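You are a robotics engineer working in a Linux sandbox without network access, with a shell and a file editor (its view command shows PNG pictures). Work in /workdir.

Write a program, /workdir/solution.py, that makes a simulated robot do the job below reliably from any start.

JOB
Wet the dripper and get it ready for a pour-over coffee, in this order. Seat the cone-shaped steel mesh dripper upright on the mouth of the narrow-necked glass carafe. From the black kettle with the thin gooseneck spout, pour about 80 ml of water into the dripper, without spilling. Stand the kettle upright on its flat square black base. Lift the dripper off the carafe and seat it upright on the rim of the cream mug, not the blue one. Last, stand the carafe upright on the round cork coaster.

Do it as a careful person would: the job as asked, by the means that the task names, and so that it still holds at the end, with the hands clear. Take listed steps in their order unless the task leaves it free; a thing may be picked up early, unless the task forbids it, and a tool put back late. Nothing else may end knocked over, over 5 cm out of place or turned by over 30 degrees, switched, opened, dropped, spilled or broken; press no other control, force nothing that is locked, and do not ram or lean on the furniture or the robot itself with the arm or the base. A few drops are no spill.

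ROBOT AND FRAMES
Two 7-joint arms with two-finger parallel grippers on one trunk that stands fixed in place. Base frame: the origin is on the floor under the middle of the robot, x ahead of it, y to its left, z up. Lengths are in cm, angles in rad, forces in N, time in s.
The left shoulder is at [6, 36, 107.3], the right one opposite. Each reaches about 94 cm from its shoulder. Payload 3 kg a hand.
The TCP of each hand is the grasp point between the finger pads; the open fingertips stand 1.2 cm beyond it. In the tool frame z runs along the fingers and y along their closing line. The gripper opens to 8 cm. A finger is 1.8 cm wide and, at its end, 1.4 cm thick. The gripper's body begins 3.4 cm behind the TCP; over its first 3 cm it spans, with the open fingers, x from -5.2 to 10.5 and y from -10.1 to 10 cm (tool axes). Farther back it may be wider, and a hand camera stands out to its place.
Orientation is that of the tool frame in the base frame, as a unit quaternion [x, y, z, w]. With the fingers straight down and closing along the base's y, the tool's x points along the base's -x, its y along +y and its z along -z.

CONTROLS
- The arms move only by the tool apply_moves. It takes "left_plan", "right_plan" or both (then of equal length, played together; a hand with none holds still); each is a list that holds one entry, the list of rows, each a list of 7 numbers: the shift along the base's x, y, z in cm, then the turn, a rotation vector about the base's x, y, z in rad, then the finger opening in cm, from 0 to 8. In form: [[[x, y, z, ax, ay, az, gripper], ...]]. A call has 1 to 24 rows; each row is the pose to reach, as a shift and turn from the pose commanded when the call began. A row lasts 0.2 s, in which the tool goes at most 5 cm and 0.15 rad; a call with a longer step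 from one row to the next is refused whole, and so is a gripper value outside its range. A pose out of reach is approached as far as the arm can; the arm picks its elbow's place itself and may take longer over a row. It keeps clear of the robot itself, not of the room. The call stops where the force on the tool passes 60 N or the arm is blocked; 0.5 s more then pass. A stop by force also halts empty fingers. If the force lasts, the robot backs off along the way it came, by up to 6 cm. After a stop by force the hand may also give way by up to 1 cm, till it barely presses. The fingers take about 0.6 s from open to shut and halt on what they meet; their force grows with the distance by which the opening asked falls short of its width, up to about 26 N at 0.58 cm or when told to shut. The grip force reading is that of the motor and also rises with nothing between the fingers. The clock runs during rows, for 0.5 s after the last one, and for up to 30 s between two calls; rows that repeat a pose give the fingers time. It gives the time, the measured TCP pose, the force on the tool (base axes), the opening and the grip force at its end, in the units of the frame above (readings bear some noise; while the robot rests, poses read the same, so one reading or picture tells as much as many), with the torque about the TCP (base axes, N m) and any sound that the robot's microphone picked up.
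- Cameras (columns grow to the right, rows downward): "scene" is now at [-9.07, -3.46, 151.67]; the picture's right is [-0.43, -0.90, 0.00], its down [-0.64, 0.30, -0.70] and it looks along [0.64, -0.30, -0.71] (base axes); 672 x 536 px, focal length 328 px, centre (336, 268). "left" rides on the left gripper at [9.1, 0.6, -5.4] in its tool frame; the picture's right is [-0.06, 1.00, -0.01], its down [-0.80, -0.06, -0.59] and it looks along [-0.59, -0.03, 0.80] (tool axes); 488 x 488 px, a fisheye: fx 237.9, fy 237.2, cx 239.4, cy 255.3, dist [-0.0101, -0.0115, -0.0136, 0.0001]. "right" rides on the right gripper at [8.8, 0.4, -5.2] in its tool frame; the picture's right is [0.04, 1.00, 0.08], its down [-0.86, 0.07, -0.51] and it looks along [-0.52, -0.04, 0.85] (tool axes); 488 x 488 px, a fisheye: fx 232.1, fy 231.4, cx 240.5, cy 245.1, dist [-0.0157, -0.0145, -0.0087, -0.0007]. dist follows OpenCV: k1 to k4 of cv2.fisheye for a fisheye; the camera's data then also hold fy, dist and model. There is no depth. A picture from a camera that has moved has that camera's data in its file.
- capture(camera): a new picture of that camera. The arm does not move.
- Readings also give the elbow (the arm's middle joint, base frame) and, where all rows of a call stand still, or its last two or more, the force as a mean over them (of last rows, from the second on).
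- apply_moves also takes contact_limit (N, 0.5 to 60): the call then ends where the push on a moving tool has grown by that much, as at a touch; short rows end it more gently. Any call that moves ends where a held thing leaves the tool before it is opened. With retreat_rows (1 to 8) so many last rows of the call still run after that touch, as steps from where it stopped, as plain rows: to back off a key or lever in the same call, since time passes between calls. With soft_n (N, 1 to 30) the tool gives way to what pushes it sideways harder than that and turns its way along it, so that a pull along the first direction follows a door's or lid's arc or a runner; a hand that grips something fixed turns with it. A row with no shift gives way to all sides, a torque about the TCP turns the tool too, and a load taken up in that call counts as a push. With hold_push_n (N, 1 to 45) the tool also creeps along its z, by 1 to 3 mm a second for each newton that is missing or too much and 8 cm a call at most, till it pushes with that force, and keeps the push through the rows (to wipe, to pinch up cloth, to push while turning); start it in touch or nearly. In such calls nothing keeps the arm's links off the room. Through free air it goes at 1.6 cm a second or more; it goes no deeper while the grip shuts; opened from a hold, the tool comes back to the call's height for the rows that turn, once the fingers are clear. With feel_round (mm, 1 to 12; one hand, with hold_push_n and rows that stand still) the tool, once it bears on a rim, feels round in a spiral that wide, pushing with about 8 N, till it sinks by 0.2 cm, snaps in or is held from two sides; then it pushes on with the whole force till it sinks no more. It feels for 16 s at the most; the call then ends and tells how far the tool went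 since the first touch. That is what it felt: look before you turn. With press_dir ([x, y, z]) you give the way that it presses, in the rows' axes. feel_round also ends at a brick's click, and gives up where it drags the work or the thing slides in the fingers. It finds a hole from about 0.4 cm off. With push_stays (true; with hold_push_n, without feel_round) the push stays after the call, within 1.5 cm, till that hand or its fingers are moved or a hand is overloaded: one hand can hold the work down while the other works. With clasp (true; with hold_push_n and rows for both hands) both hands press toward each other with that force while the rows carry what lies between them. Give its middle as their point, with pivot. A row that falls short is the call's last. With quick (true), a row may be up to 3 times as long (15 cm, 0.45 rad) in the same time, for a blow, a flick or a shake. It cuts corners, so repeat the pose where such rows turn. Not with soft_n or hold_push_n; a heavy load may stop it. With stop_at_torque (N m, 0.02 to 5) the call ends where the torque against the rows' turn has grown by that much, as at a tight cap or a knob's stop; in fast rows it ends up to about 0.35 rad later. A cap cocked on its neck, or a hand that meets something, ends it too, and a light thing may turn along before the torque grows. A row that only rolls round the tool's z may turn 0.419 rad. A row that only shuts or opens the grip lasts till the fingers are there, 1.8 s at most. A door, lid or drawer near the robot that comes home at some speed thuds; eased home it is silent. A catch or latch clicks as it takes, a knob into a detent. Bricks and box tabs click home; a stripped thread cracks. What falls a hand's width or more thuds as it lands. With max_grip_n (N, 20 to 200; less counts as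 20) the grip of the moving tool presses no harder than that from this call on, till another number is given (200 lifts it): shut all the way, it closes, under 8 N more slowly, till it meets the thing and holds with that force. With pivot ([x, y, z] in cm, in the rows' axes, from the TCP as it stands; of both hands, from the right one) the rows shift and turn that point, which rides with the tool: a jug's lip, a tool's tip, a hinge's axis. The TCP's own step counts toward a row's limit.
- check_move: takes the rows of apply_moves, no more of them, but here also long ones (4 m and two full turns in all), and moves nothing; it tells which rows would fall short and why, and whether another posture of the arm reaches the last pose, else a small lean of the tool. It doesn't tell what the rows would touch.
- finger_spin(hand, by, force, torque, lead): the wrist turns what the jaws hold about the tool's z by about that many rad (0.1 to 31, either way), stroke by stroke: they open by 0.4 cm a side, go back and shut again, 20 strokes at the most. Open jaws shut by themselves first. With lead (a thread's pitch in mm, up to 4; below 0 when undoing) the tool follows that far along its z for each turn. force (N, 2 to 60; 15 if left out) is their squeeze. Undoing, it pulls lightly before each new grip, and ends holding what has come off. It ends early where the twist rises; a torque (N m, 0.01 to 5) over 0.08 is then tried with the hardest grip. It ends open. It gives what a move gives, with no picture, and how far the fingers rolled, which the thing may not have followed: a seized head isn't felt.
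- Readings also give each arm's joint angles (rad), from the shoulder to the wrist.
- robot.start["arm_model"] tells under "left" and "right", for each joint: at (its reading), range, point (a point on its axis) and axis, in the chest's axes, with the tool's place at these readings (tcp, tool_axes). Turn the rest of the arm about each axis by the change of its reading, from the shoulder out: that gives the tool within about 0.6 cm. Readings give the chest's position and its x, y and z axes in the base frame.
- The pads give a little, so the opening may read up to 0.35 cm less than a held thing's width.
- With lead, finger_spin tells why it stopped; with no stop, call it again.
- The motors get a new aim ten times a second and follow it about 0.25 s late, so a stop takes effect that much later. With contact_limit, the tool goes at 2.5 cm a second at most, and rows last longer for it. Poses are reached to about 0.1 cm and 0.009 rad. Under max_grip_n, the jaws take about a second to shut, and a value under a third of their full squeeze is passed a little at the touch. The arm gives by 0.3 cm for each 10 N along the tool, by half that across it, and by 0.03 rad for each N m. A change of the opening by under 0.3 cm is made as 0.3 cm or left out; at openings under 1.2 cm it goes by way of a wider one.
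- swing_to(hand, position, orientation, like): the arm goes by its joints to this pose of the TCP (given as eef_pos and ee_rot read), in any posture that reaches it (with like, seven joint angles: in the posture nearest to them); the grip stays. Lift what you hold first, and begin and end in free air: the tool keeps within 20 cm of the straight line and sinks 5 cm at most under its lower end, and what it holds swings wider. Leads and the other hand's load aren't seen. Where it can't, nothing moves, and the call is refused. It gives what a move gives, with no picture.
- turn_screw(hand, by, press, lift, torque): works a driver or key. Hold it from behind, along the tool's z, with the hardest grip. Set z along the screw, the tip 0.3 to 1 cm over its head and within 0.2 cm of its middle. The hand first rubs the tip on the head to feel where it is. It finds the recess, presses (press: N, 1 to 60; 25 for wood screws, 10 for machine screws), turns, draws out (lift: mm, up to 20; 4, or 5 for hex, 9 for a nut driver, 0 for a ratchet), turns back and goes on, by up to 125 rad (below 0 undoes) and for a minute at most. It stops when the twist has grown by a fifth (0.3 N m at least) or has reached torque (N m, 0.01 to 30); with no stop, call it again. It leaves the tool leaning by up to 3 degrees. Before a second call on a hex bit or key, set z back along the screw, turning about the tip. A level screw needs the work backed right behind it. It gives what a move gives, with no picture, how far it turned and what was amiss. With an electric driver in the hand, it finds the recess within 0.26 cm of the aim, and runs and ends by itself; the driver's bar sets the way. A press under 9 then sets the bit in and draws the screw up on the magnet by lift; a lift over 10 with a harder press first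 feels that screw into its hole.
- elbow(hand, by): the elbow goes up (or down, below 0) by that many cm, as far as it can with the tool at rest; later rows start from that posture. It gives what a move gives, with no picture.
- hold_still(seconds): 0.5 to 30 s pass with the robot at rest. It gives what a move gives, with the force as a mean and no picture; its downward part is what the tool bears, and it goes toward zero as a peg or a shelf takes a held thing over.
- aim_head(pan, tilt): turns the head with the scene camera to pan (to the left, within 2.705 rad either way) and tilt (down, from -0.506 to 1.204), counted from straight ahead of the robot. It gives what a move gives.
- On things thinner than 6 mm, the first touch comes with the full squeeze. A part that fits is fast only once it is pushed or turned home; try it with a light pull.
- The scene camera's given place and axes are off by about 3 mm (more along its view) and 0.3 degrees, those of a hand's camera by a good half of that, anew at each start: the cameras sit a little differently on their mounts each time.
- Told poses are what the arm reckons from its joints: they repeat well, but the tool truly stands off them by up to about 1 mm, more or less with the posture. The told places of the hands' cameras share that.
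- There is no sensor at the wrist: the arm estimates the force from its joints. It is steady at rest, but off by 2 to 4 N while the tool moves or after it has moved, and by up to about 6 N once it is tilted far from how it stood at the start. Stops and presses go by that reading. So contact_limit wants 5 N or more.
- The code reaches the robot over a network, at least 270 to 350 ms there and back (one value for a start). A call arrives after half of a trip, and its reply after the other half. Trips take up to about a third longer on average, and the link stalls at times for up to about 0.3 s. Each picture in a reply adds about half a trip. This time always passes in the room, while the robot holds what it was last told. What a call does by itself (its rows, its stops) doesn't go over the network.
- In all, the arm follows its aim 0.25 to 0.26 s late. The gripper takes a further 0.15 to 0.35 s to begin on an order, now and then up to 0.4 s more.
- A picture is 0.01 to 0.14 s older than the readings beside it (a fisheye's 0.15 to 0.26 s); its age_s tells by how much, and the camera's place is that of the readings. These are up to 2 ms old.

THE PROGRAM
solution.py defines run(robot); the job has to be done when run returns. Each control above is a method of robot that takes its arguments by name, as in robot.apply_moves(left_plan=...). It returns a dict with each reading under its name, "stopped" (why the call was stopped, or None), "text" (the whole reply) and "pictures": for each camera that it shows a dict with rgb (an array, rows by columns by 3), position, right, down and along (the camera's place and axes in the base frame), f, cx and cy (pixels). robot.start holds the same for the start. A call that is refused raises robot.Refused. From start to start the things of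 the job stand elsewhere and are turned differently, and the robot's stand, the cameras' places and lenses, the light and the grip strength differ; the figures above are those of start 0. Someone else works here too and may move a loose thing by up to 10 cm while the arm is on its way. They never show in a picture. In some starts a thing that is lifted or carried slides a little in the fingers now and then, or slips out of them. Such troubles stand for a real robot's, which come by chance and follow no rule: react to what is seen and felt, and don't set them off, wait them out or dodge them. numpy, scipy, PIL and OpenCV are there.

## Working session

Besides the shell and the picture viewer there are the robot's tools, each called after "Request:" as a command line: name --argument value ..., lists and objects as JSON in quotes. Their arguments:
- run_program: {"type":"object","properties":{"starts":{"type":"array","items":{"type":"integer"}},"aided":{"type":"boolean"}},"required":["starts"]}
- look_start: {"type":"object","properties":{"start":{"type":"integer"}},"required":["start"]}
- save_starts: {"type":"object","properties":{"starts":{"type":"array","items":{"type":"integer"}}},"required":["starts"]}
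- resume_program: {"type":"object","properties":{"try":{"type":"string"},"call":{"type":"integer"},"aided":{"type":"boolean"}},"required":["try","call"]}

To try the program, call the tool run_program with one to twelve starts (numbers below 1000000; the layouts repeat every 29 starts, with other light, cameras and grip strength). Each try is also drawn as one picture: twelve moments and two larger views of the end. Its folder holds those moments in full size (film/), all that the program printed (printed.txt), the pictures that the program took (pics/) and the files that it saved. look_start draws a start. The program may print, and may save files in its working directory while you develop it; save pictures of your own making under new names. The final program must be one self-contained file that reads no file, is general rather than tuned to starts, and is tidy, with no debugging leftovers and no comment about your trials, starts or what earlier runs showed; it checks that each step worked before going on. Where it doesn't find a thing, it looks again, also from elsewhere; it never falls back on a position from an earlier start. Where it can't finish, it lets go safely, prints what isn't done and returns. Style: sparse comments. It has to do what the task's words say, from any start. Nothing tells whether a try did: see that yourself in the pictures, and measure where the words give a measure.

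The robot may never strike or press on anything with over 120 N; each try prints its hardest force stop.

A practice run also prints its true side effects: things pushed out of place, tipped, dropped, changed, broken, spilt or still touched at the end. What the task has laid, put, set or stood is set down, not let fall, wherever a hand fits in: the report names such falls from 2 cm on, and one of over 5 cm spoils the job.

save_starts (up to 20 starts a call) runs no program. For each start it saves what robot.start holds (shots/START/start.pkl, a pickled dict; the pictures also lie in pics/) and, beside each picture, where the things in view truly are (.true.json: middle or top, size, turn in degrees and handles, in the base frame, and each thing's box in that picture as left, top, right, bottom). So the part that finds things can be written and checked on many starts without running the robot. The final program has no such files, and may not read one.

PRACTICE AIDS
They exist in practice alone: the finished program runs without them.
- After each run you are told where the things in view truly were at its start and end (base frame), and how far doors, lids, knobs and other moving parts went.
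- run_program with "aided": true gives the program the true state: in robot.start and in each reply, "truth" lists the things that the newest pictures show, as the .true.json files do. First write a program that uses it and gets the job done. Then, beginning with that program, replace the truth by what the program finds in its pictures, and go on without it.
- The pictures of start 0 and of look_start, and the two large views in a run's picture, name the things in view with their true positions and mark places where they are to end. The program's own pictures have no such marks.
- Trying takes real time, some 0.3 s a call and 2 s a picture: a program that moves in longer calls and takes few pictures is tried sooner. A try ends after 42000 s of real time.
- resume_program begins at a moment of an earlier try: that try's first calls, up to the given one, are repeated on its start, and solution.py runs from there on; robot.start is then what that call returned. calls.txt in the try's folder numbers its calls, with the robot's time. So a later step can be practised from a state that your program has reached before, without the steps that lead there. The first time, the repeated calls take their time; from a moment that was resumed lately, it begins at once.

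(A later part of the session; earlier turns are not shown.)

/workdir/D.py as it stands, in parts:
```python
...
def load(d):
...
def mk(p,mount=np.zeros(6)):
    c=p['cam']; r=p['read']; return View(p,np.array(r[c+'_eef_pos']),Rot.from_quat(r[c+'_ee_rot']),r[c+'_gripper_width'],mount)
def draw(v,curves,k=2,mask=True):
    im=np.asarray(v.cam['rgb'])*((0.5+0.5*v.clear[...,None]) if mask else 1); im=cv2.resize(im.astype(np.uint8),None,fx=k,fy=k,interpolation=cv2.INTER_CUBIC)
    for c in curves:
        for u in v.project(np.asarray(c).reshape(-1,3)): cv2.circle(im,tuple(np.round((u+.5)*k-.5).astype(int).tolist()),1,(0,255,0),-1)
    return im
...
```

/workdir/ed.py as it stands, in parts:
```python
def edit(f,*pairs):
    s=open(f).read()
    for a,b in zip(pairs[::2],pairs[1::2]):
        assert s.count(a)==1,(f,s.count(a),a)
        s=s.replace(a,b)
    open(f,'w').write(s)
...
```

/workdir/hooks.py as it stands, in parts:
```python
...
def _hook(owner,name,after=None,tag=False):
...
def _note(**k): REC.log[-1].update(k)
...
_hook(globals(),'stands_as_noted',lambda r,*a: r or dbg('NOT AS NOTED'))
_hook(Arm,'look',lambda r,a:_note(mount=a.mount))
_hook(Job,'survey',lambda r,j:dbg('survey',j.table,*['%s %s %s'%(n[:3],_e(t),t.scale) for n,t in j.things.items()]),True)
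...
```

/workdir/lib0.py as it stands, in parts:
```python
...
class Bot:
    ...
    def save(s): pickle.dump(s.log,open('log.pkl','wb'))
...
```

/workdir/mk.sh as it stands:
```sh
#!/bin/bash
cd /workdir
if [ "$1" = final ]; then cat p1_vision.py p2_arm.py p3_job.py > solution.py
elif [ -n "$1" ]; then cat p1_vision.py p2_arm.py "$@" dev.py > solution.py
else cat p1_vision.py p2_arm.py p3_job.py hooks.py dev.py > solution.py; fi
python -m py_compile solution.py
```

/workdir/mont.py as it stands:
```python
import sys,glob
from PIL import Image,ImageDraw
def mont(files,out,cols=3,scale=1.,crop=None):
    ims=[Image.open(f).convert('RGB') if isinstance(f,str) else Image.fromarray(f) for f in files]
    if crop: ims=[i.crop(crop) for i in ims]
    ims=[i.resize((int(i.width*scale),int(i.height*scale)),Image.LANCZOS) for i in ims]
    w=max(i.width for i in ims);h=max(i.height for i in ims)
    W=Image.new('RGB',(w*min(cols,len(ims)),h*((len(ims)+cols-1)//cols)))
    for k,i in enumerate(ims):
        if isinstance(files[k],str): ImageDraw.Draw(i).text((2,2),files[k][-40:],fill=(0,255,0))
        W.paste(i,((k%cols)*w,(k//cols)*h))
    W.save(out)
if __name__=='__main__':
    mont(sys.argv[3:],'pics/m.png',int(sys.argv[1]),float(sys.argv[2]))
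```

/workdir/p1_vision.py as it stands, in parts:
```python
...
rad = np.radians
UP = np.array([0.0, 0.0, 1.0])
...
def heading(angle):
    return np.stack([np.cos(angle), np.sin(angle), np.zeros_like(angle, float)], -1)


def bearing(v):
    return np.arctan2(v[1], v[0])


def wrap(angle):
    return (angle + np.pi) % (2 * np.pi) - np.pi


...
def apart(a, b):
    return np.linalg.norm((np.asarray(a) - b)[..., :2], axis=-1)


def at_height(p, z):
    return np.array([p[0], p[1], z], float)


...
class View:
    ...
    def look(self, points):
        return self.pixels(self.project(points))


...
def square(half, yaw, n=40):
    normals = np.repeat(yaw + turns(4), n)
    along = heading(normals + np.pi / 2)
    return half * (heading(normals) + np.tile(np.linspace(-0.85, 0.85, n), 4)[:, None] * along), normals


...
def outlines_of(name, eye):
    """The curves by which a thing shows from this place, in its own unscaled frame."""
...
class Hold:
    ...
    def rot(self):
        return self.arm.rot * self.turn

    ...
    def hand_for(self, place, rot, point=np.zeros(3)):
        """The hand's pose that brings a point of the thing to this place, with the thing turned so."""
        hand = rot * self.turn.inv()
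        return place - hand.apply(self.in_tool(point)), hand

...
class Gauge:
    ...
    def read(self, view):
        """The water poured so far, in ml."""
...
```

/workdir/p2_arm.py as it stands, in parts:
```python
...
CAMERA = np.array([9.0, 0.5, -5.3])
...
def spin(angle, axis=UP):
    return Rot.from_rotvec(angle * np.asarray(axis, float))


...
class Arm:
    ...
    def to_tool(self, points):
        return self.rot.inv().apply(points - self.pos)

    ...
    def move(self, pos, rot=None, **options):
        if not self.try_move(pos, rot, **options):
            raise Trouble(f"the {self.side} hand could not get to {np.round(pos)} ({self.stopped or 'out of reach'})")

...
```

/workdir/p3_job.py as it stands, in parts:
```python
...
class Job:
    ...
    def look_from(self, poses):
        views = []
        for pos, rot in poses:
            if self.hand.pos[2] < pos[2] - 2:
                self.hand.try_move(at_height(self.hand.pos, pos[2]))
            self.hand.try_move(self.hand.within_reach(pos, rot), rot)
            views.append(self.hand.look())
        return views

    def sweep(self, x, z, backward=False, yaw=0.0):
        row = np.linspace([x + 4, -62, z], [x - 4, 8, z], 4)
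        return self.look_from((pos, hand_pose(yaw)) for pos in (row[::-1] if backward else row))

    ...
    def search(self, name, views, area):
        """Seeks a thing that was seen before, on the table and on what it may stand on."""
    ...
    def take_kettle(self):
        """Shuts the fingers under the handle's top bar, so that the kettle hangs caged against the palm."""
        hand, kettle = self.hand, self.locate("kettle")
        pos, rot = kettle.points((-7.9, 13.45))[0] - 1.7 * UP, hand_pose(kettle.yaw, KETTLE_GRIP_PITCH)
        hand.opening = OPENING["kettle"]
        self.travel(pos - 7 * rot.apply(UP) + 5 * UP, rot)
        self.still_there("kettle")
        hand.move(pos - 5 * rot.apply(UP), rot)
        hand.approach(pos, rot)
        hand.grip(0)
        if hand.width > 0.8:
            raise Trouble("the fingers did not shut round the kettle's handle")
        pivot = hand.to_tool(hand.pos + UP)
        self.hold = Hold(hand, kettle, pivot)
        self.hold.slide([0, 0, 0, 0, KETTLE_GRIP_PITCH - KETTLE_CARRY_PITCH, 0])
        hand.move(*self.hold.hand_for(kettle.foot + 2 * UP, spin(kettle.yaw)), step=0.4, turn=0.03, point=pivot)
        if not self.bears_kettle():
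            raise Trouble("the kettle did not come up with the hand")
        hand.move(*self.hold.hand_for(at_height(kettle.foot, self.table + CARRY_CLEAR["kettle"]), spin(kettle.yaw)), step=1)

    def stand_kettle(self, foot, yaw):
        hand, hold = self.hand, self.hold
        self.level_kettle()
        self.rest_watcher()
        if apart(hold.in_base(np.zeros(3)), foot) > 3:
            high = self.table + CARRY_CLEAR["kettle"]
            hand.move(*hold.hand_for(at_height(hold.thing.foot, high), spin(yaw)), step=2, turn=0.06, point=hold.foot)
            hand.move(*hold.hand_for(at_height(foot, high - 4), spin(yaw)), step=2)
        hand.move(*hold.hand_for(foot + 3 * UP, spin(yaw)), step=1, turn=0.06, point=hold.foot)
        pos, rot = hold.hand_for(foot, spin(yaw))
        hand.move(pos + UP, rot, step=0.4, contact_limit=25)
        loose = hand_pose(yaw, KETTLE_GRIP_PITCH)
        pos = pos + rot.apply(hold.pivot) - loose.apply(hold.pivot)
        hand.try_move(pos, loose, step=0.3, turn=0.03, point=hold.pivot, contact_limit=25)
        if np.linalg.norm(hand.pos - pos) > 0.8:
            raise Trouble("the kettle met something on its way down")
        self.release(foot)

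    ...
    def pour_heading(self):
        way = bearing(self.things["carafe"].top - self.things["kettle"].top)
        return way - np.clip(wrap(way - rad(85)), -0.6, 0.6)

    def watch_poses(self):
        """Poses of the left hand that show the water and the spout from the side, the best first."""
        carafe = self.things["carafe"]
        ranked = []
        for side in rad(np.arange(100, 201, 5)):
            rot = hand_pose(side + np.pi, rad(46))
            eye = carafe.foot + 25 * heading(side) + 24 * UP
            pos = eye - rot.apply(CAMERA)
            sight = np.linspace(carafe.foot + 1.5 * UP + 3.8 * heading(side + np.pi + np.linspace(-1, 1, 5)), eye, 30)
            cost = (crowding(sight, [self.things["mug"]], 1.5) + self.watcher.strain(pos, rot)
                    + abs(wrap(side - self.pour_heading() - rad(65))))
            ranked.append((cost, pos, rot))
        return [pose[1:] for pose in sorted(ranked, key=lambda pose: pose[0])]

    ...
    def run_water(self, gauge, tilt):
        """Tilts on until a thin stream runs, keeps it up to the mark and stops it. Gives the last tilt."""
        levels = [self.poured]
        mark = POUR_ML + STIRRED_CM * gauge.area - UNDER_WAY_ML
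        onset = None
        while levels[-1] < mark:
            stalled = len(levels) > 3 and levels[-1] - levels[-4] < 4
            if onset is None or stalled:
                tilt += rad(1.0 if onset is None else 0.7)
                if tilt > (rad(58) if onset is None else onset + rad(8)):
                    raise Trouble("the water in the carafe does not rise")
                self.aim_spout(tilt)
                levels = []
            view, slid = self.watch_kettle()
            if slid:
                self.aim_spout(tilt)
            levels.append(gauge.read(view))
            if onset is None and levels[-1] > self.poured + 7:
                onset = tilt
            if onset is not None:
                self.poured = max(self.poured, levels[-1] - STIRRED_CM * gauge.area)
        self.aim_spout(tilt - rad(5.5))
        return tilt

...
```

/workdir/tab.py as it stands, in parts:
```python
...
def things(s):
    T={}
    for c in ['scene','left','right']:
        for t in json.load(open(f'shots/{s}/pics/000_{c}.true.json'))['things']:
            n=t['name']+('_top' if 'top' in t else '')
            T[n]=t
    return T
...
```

Request:
resume_program --try "runs/016_start122" --call 184 --aided true

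```text
start 122: the program ran to its end; ended at 325 s after 27 calls; force stops 0; side effects: none; picture: runs/017_start122/film.png
truly, at the start (base frame, cm): mesh coffee dripper middle [44.7, -6.4, 78.7], turned 3.0 degrees; carafe mouth top [53.7, -35.3, 92.2], turned -86.0 degrees; gooseneck kettle middle [59.9, -61.7, 82.3], turned -143.0 degrees; kettle base top [82.5, -64.4, 77.7], turned -92.0 degrees; cream mug rim top [53.0, -19.8, 84.6], turned -7.0 degrees; glass carafe middle [53.7, -35.3, 83.7], turned -86.0 degrees; coaster top [42.6, -27.1, 75.7], turned -25.0 degrees; press lever middle [70.4, -12.8, 99.8], turned to -0.0 degrees (shut 0.0, open 110.0); kettle lid middle [58.8, -62.6, 90.6], turned -143.0 degrees; coffee leveller middle [43.4, -57.3, 77.3], turned -92.0 degrees; press piston middle [74.0, -6.5, 92.3], slid to -0.0 (shut -0.1, open 8.6); coffee tamper middle [46.5, -52.4, 77.7], turned -92.0 degrees; brew cylinder middle [73.8, -6.8, 90.9], turned -119.0 degrees; tamping mat middle [45.0, -51.2, 75.3], turned -102.0 degrees; long spoon middle [45.4, -45.2, 75.8], turned -52.0 degrees; used tissue middle [39.0, -66.7, 76.0], its own corners [[45.8, -67.3, 75.5], [39.1, -61.8, 76.0], [32.4, -65.7, 75.2], [38.9, -71.2, 76.4]], 70% lying open
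truly, at the end (base frame, cm): mesh coffee dripper middle [54.3, -34.1, 95.8], turned 63.0 degrees; carafe mouth top [53.7, -35.3, 92.2], turned -86.0 degrees; gooseneck kettle middle [86.5, -65.1, 85.3], turned 174.0 degrees; kettle base top [82.5, -64.4, 77.7], turned -92.0 degrees; cream mug rim top [53.0, -19.8, 84.6], turned -7.0 degrees; glass carafe middle [53.7, -35.3, 83.7], turned -86.0 degrees; coaster top [42.6, -27.1, 75.7], turned -25.0 degrees; kettle lid middle [85.9, -65.1, 93.7], turned 174.0 degrees; temperature dial middle [73.9, -66.9, 78.3], turned to 180.0 degrees (shut 0.0, open 240.0); kettle base middle [82.5, -64.4, 76.8], turned -119.0 degrees; kettle switch middle [83.5, -53.6, 77.1], turned to 0.0 degrees (shut 0.0, open 14.0); zip slider middle [78.7, -42.2, 79.6], slid to 0.0 (shut 0.0, open 23.2); cream pot lid middle [63.9, -43.7, 79.0], turned -111.0 degrees; plastic beaker middle [55.1, -73.8, 78.4], turned -92.0 degrees; cream pot middle [63.9, -43.7, 77.1], turned -111.0 degrees; tin lid middle [58.3, -84.0, 79.5], turned -50.0 degrees
truly, parts that move: press lever turns from 0 (shut) to 110 (open) degrees: -0 at the start, -0 to -0 on the way, -0 at the end; press piston slides from -1 (shut) to 86 (open) mm: -0 at the start, -0 to -0 on the way, -0 at the end; zip slider slides from 0 (shut) to 232 (open) mm: 0 at the start, 0 to 0 on the way, 0 at the end; temperature dial turns from 0 (shut) to 240 (open) degrees: 180 at the start, 180 to 180 on the way, 180 at the end; grinder knob turns from 0 (shut) to 60 (open) degrees: 0 at the start, 0 to 0 on the way, 0 at the end; kettle switch turns from 0 (shut) to 14 (open) degrees: 0 at the start, 0 to 0 on the way, 0 at the end
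0.9 hover [84.0, -64.8, 87.6] [[70.9, -63.6, 88.8]] 1
0.9 [84.0, -64.7, 84.8] 0 [77.6, 92.0] [-1.6 -0.7  1.8] [82.5, -64.4, 77.7] 180.0
1.3 hover [84.5, -64.8, 87.9] [[71.3, -63.7, 88.6]] 3
1.3 [84.3, -64.7, 84.8] 0 [77.6, 92.0] [-1.2 -0.1 -0.8] [82.5, -64.4, 77.7] 180.0
1.7 hover [85.0, -64.9, 88.4] [[71.8, -63.7, 88.3]] 6
1.7 [84.3, -64.7, 84.8] 0 [77.6, 92.0] [-1.2  0.   0.9] [82.5, -64.4, 77.7] 180.0
2.2 hover [85.2, -64.9, 88.2] [[72.0, -63.7, 88.0]] 7
2.2 [85.0, -64.7, 85.6] 0 [78.4, 92.8] [-2.1 -0.8  6.4] [82.5, -64.4, 77.7] 180.0
3.0 hover [86.2, -64.9, 88.0] [[73.0, -63.8, 87.9]] 7
3.0 [86.0, -64.9, 85.6] 0 [78.4, 92.8] [-2.1 -2.2  5.4] [82.5, -64.4, 77.7] 180.0
Traceback (most recent call last):
  File "solution.py", line 817, in run
    try: _run(REC)
         ~~~~^^^^^
  File "solution.py", line 777, in run
    h.grip(5); h.move(h.pos-6*h.ahead,step=1)
               ~~~~~~^^^^^^^^^^^^^^^^^^^^^^^^
  File "solution.py", line 746, in move
    raise Trouble(f"the {self.side} hand could not get to {np.round(pos)} ({self.stopped or 'out of reach'})")
<run_path>.Trouble: the right hand could not get to [ 76. -64.  96.] (out of reach)
```

```bash
cd /workdir
cat > t31.py <<'E'
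from D import *
def kframe(k):
    s=k['size'][0]/30.7; c=np.array(k['centre']); h=np.array(k['handles'][0]); d=c-h
    yaw=bearing(d); pitch=np.arctan2(-d[2],np.hypot(*d[:2]))-np.arctan2(1.38,13.65)
    R=spin(yaw)*spin(pitch,[0,1,0]); return c-R.apply(np.array([1.4,0,7.38])*s),R,s,pitch
if __name__=='__main__':
    L=load('runs/017_start122'); m=pickle.load(open('runs/016_start122/log.pkl','rb'))[-1]['mount']; ims=[]
    for p in (L[0],L[4]):
        v=mk(p,m); f,R,s,_=kframe(p['now']['gooseneck kettle']); b=np.array(p['T']['kettle base_top']['top'])
        cs=[f+R.apply(c[0]*s) for c in outlines_of('kettle',R.inv().apply(v.eye-f)/s)[1:]]+[b+square(8.2*s,rad(-119),10)[0]-2.2*UP]
        p['rgb']=(255*(p['rgb']/255)**.6).astype(np.uint8)
        ims.append(draw(v,cs,1.5,False))
    from PIL import Image; Image.fromarray(np.hstack(ims)).save('pics/v.png')
E
python t31.py
```

```text
(no output)
```

View /workdir/pics/v.png

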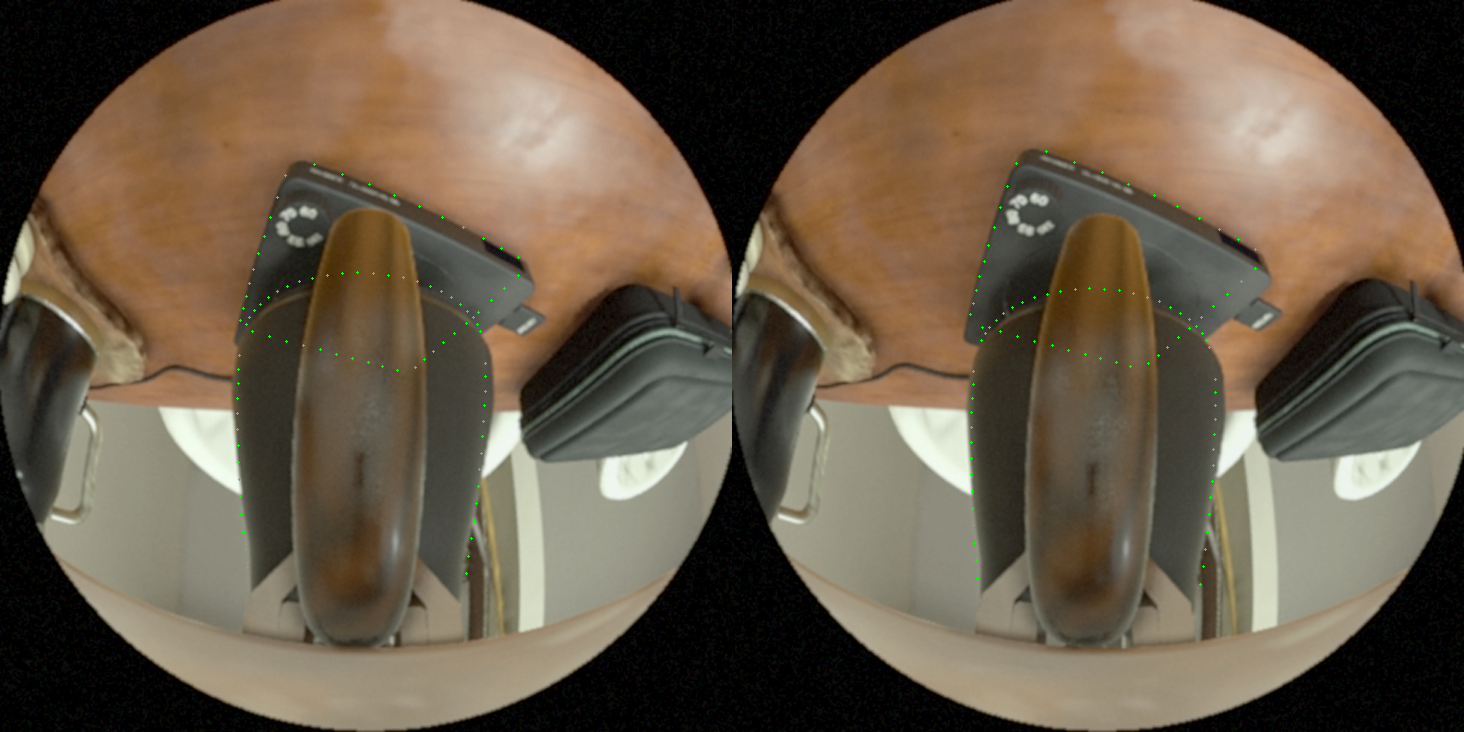

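```bash
cd /workdir && cat ed.py; python - <<'E'
import glob,re,numpy as np
np.set_printoptions(precision=2,suppress=True)
R={'carafe':[],'mug':[],'base':[]}; S={}
for d in sorted(glob.glob('runs/01[56]_*')):
    t=open(d+'/log.txt').read().split('\n')
    for n,e in re.findall(r'(\w\w\w) \[([^\]]*)\] q',t[0]): S.setdefault(n,[]).append(np.array(e.split(),float))
    done=set()
    for a,b in zip(t,t[1:]):
        m=re.search(r'SEAT (dripper|kettle) (\w+) \d',b)
        if m and m[2] not in done: done.add(m[2]); R[m[2]].append(np.array(re.search(r'\[([^\]]*)\]',a)[1].split(),float))
for k,v in list(R.items())+list(S.items()): print(k,len(v),np.nanmean(v,0),np.nanstd(v,0))
E
python - <<'E'
from ed import *
edit('p3_job.py','''            eye = carafe.foot + 25 * heading(side) + 24 * UP
            pos = eye - rot.apply(CAMERA)
''','''            eye = min((carafe.foot + away * heading(side) + (away - 1) * UP for away in (25, 24, 23, 22)), key=hemmed_in)
            pos = eye - rot.apply(CAMERA)
''','''                    + abs(wrap(side - self.pour_heading() - rad(65))))''','''                    + hemmed_in(eye) + abs(wrap(side - self.pour_heading() - rad(65))))''',
'''        carafe = self.things["carafe"]
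        ranked = []
''','''        def hemmed_in(eye):
            return max(0.0, 23 - apart(eye, self.hand.shoulder), 22 - eye[0])

        carafe = self.things["carafe"]
        ranked = []
''','''            stalled = len(levels) > 3 and levels[-1] - levels[-4] < 4
''','''            span = 5 if levels[-1] < mark - 20 else 9
            stalled = len(levels) >= span and np.polyfit(range(span), levels[-span:], 1)[0] < 1.1
''','''            hand.move(*hold.hand_for(at_height(foot, high - 4), spin(yaw)), step=2)
        hand.move(*hold.hand_for(foot + 3 * UP, spin(yaw)), step=1, turn=0.06, point=hold.foot)
''','''            hand.look()
            hand.move(*hold.hand_for(at_height(foot, high - 4), spin(yaw)), step=2)
            hand.look()
        hand.move(*hold.hand_for(foot + 3 * UP, spin(yaw)), step=1, turn=0.06, point=hold.foot)
        hand.look()
''','''        pivot = hand.to_tool(hand.pos + UP)
''','''        hand.look()
        pivot = hand.to_tool(hand.pos + UP)
''')
edit('p3_job.py','+ (away - 1) * UP for','+ 24 * UP for')
edit('hooks.py',"_hook(Arm,'look',lambda r,a:_note(mount=a.mount))","""_J=[]
_hook(Job,'__init__',lambda r,j,_:_J.append(j))
def _looked(r,a):
    j=_J[0]; h=j.hold; _note(mount=a.mount,things={n:dict(vars(t)) for n,t in j.things.items()},table=j.table,held=h and (h.foot,h.turn.as_quat(),h.scale,h.pivot))
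_hook(Arm,'look',_looked)""")
E
./mk.sh
```

```text
def edit(f,*pairs):
    s=open(f).read()
    for a,b in zip(pairs[::2],pairs[1::2]):
        assert s.count(a)==1,(f,s.count(a),a)
        s=s.replace(a,b)
    open(f,'w').write(s)
def between(f,a,b,new):
    s=open(f).read(); i=s.index(a); j=s.index(b,i)
    open(f,'w').write(s[:i]+new+s[j:])
carafe 20 [-0.03  0.13 -0.14] [0.09 0.1  0.13]
mug 19 [-0.05  0.15 -0.06] [0.08 0.07 0.16]
base 19 [-0.04 -0.02  0.02] [0.08 0.09 0.13]
dri 20 [-0.07 -0.02  0.06] [0.11 0.15 0.13]
car 20 [-0.05  0.04 -0.  ] [0.05 0.06 0.1 ]
mug 20 [-0.05  0.01  0.04] [0.08 0.07 0.11]
coa 20 [-0.02  0.03  0.04] [0.08 0.07 0.13]
ket 20 [-0.03 -0.02 -0.04] [0.07 0.09 0.15]
bas 20 [-0.    0.14  0.14] [0.23 0.22 0.34]
```

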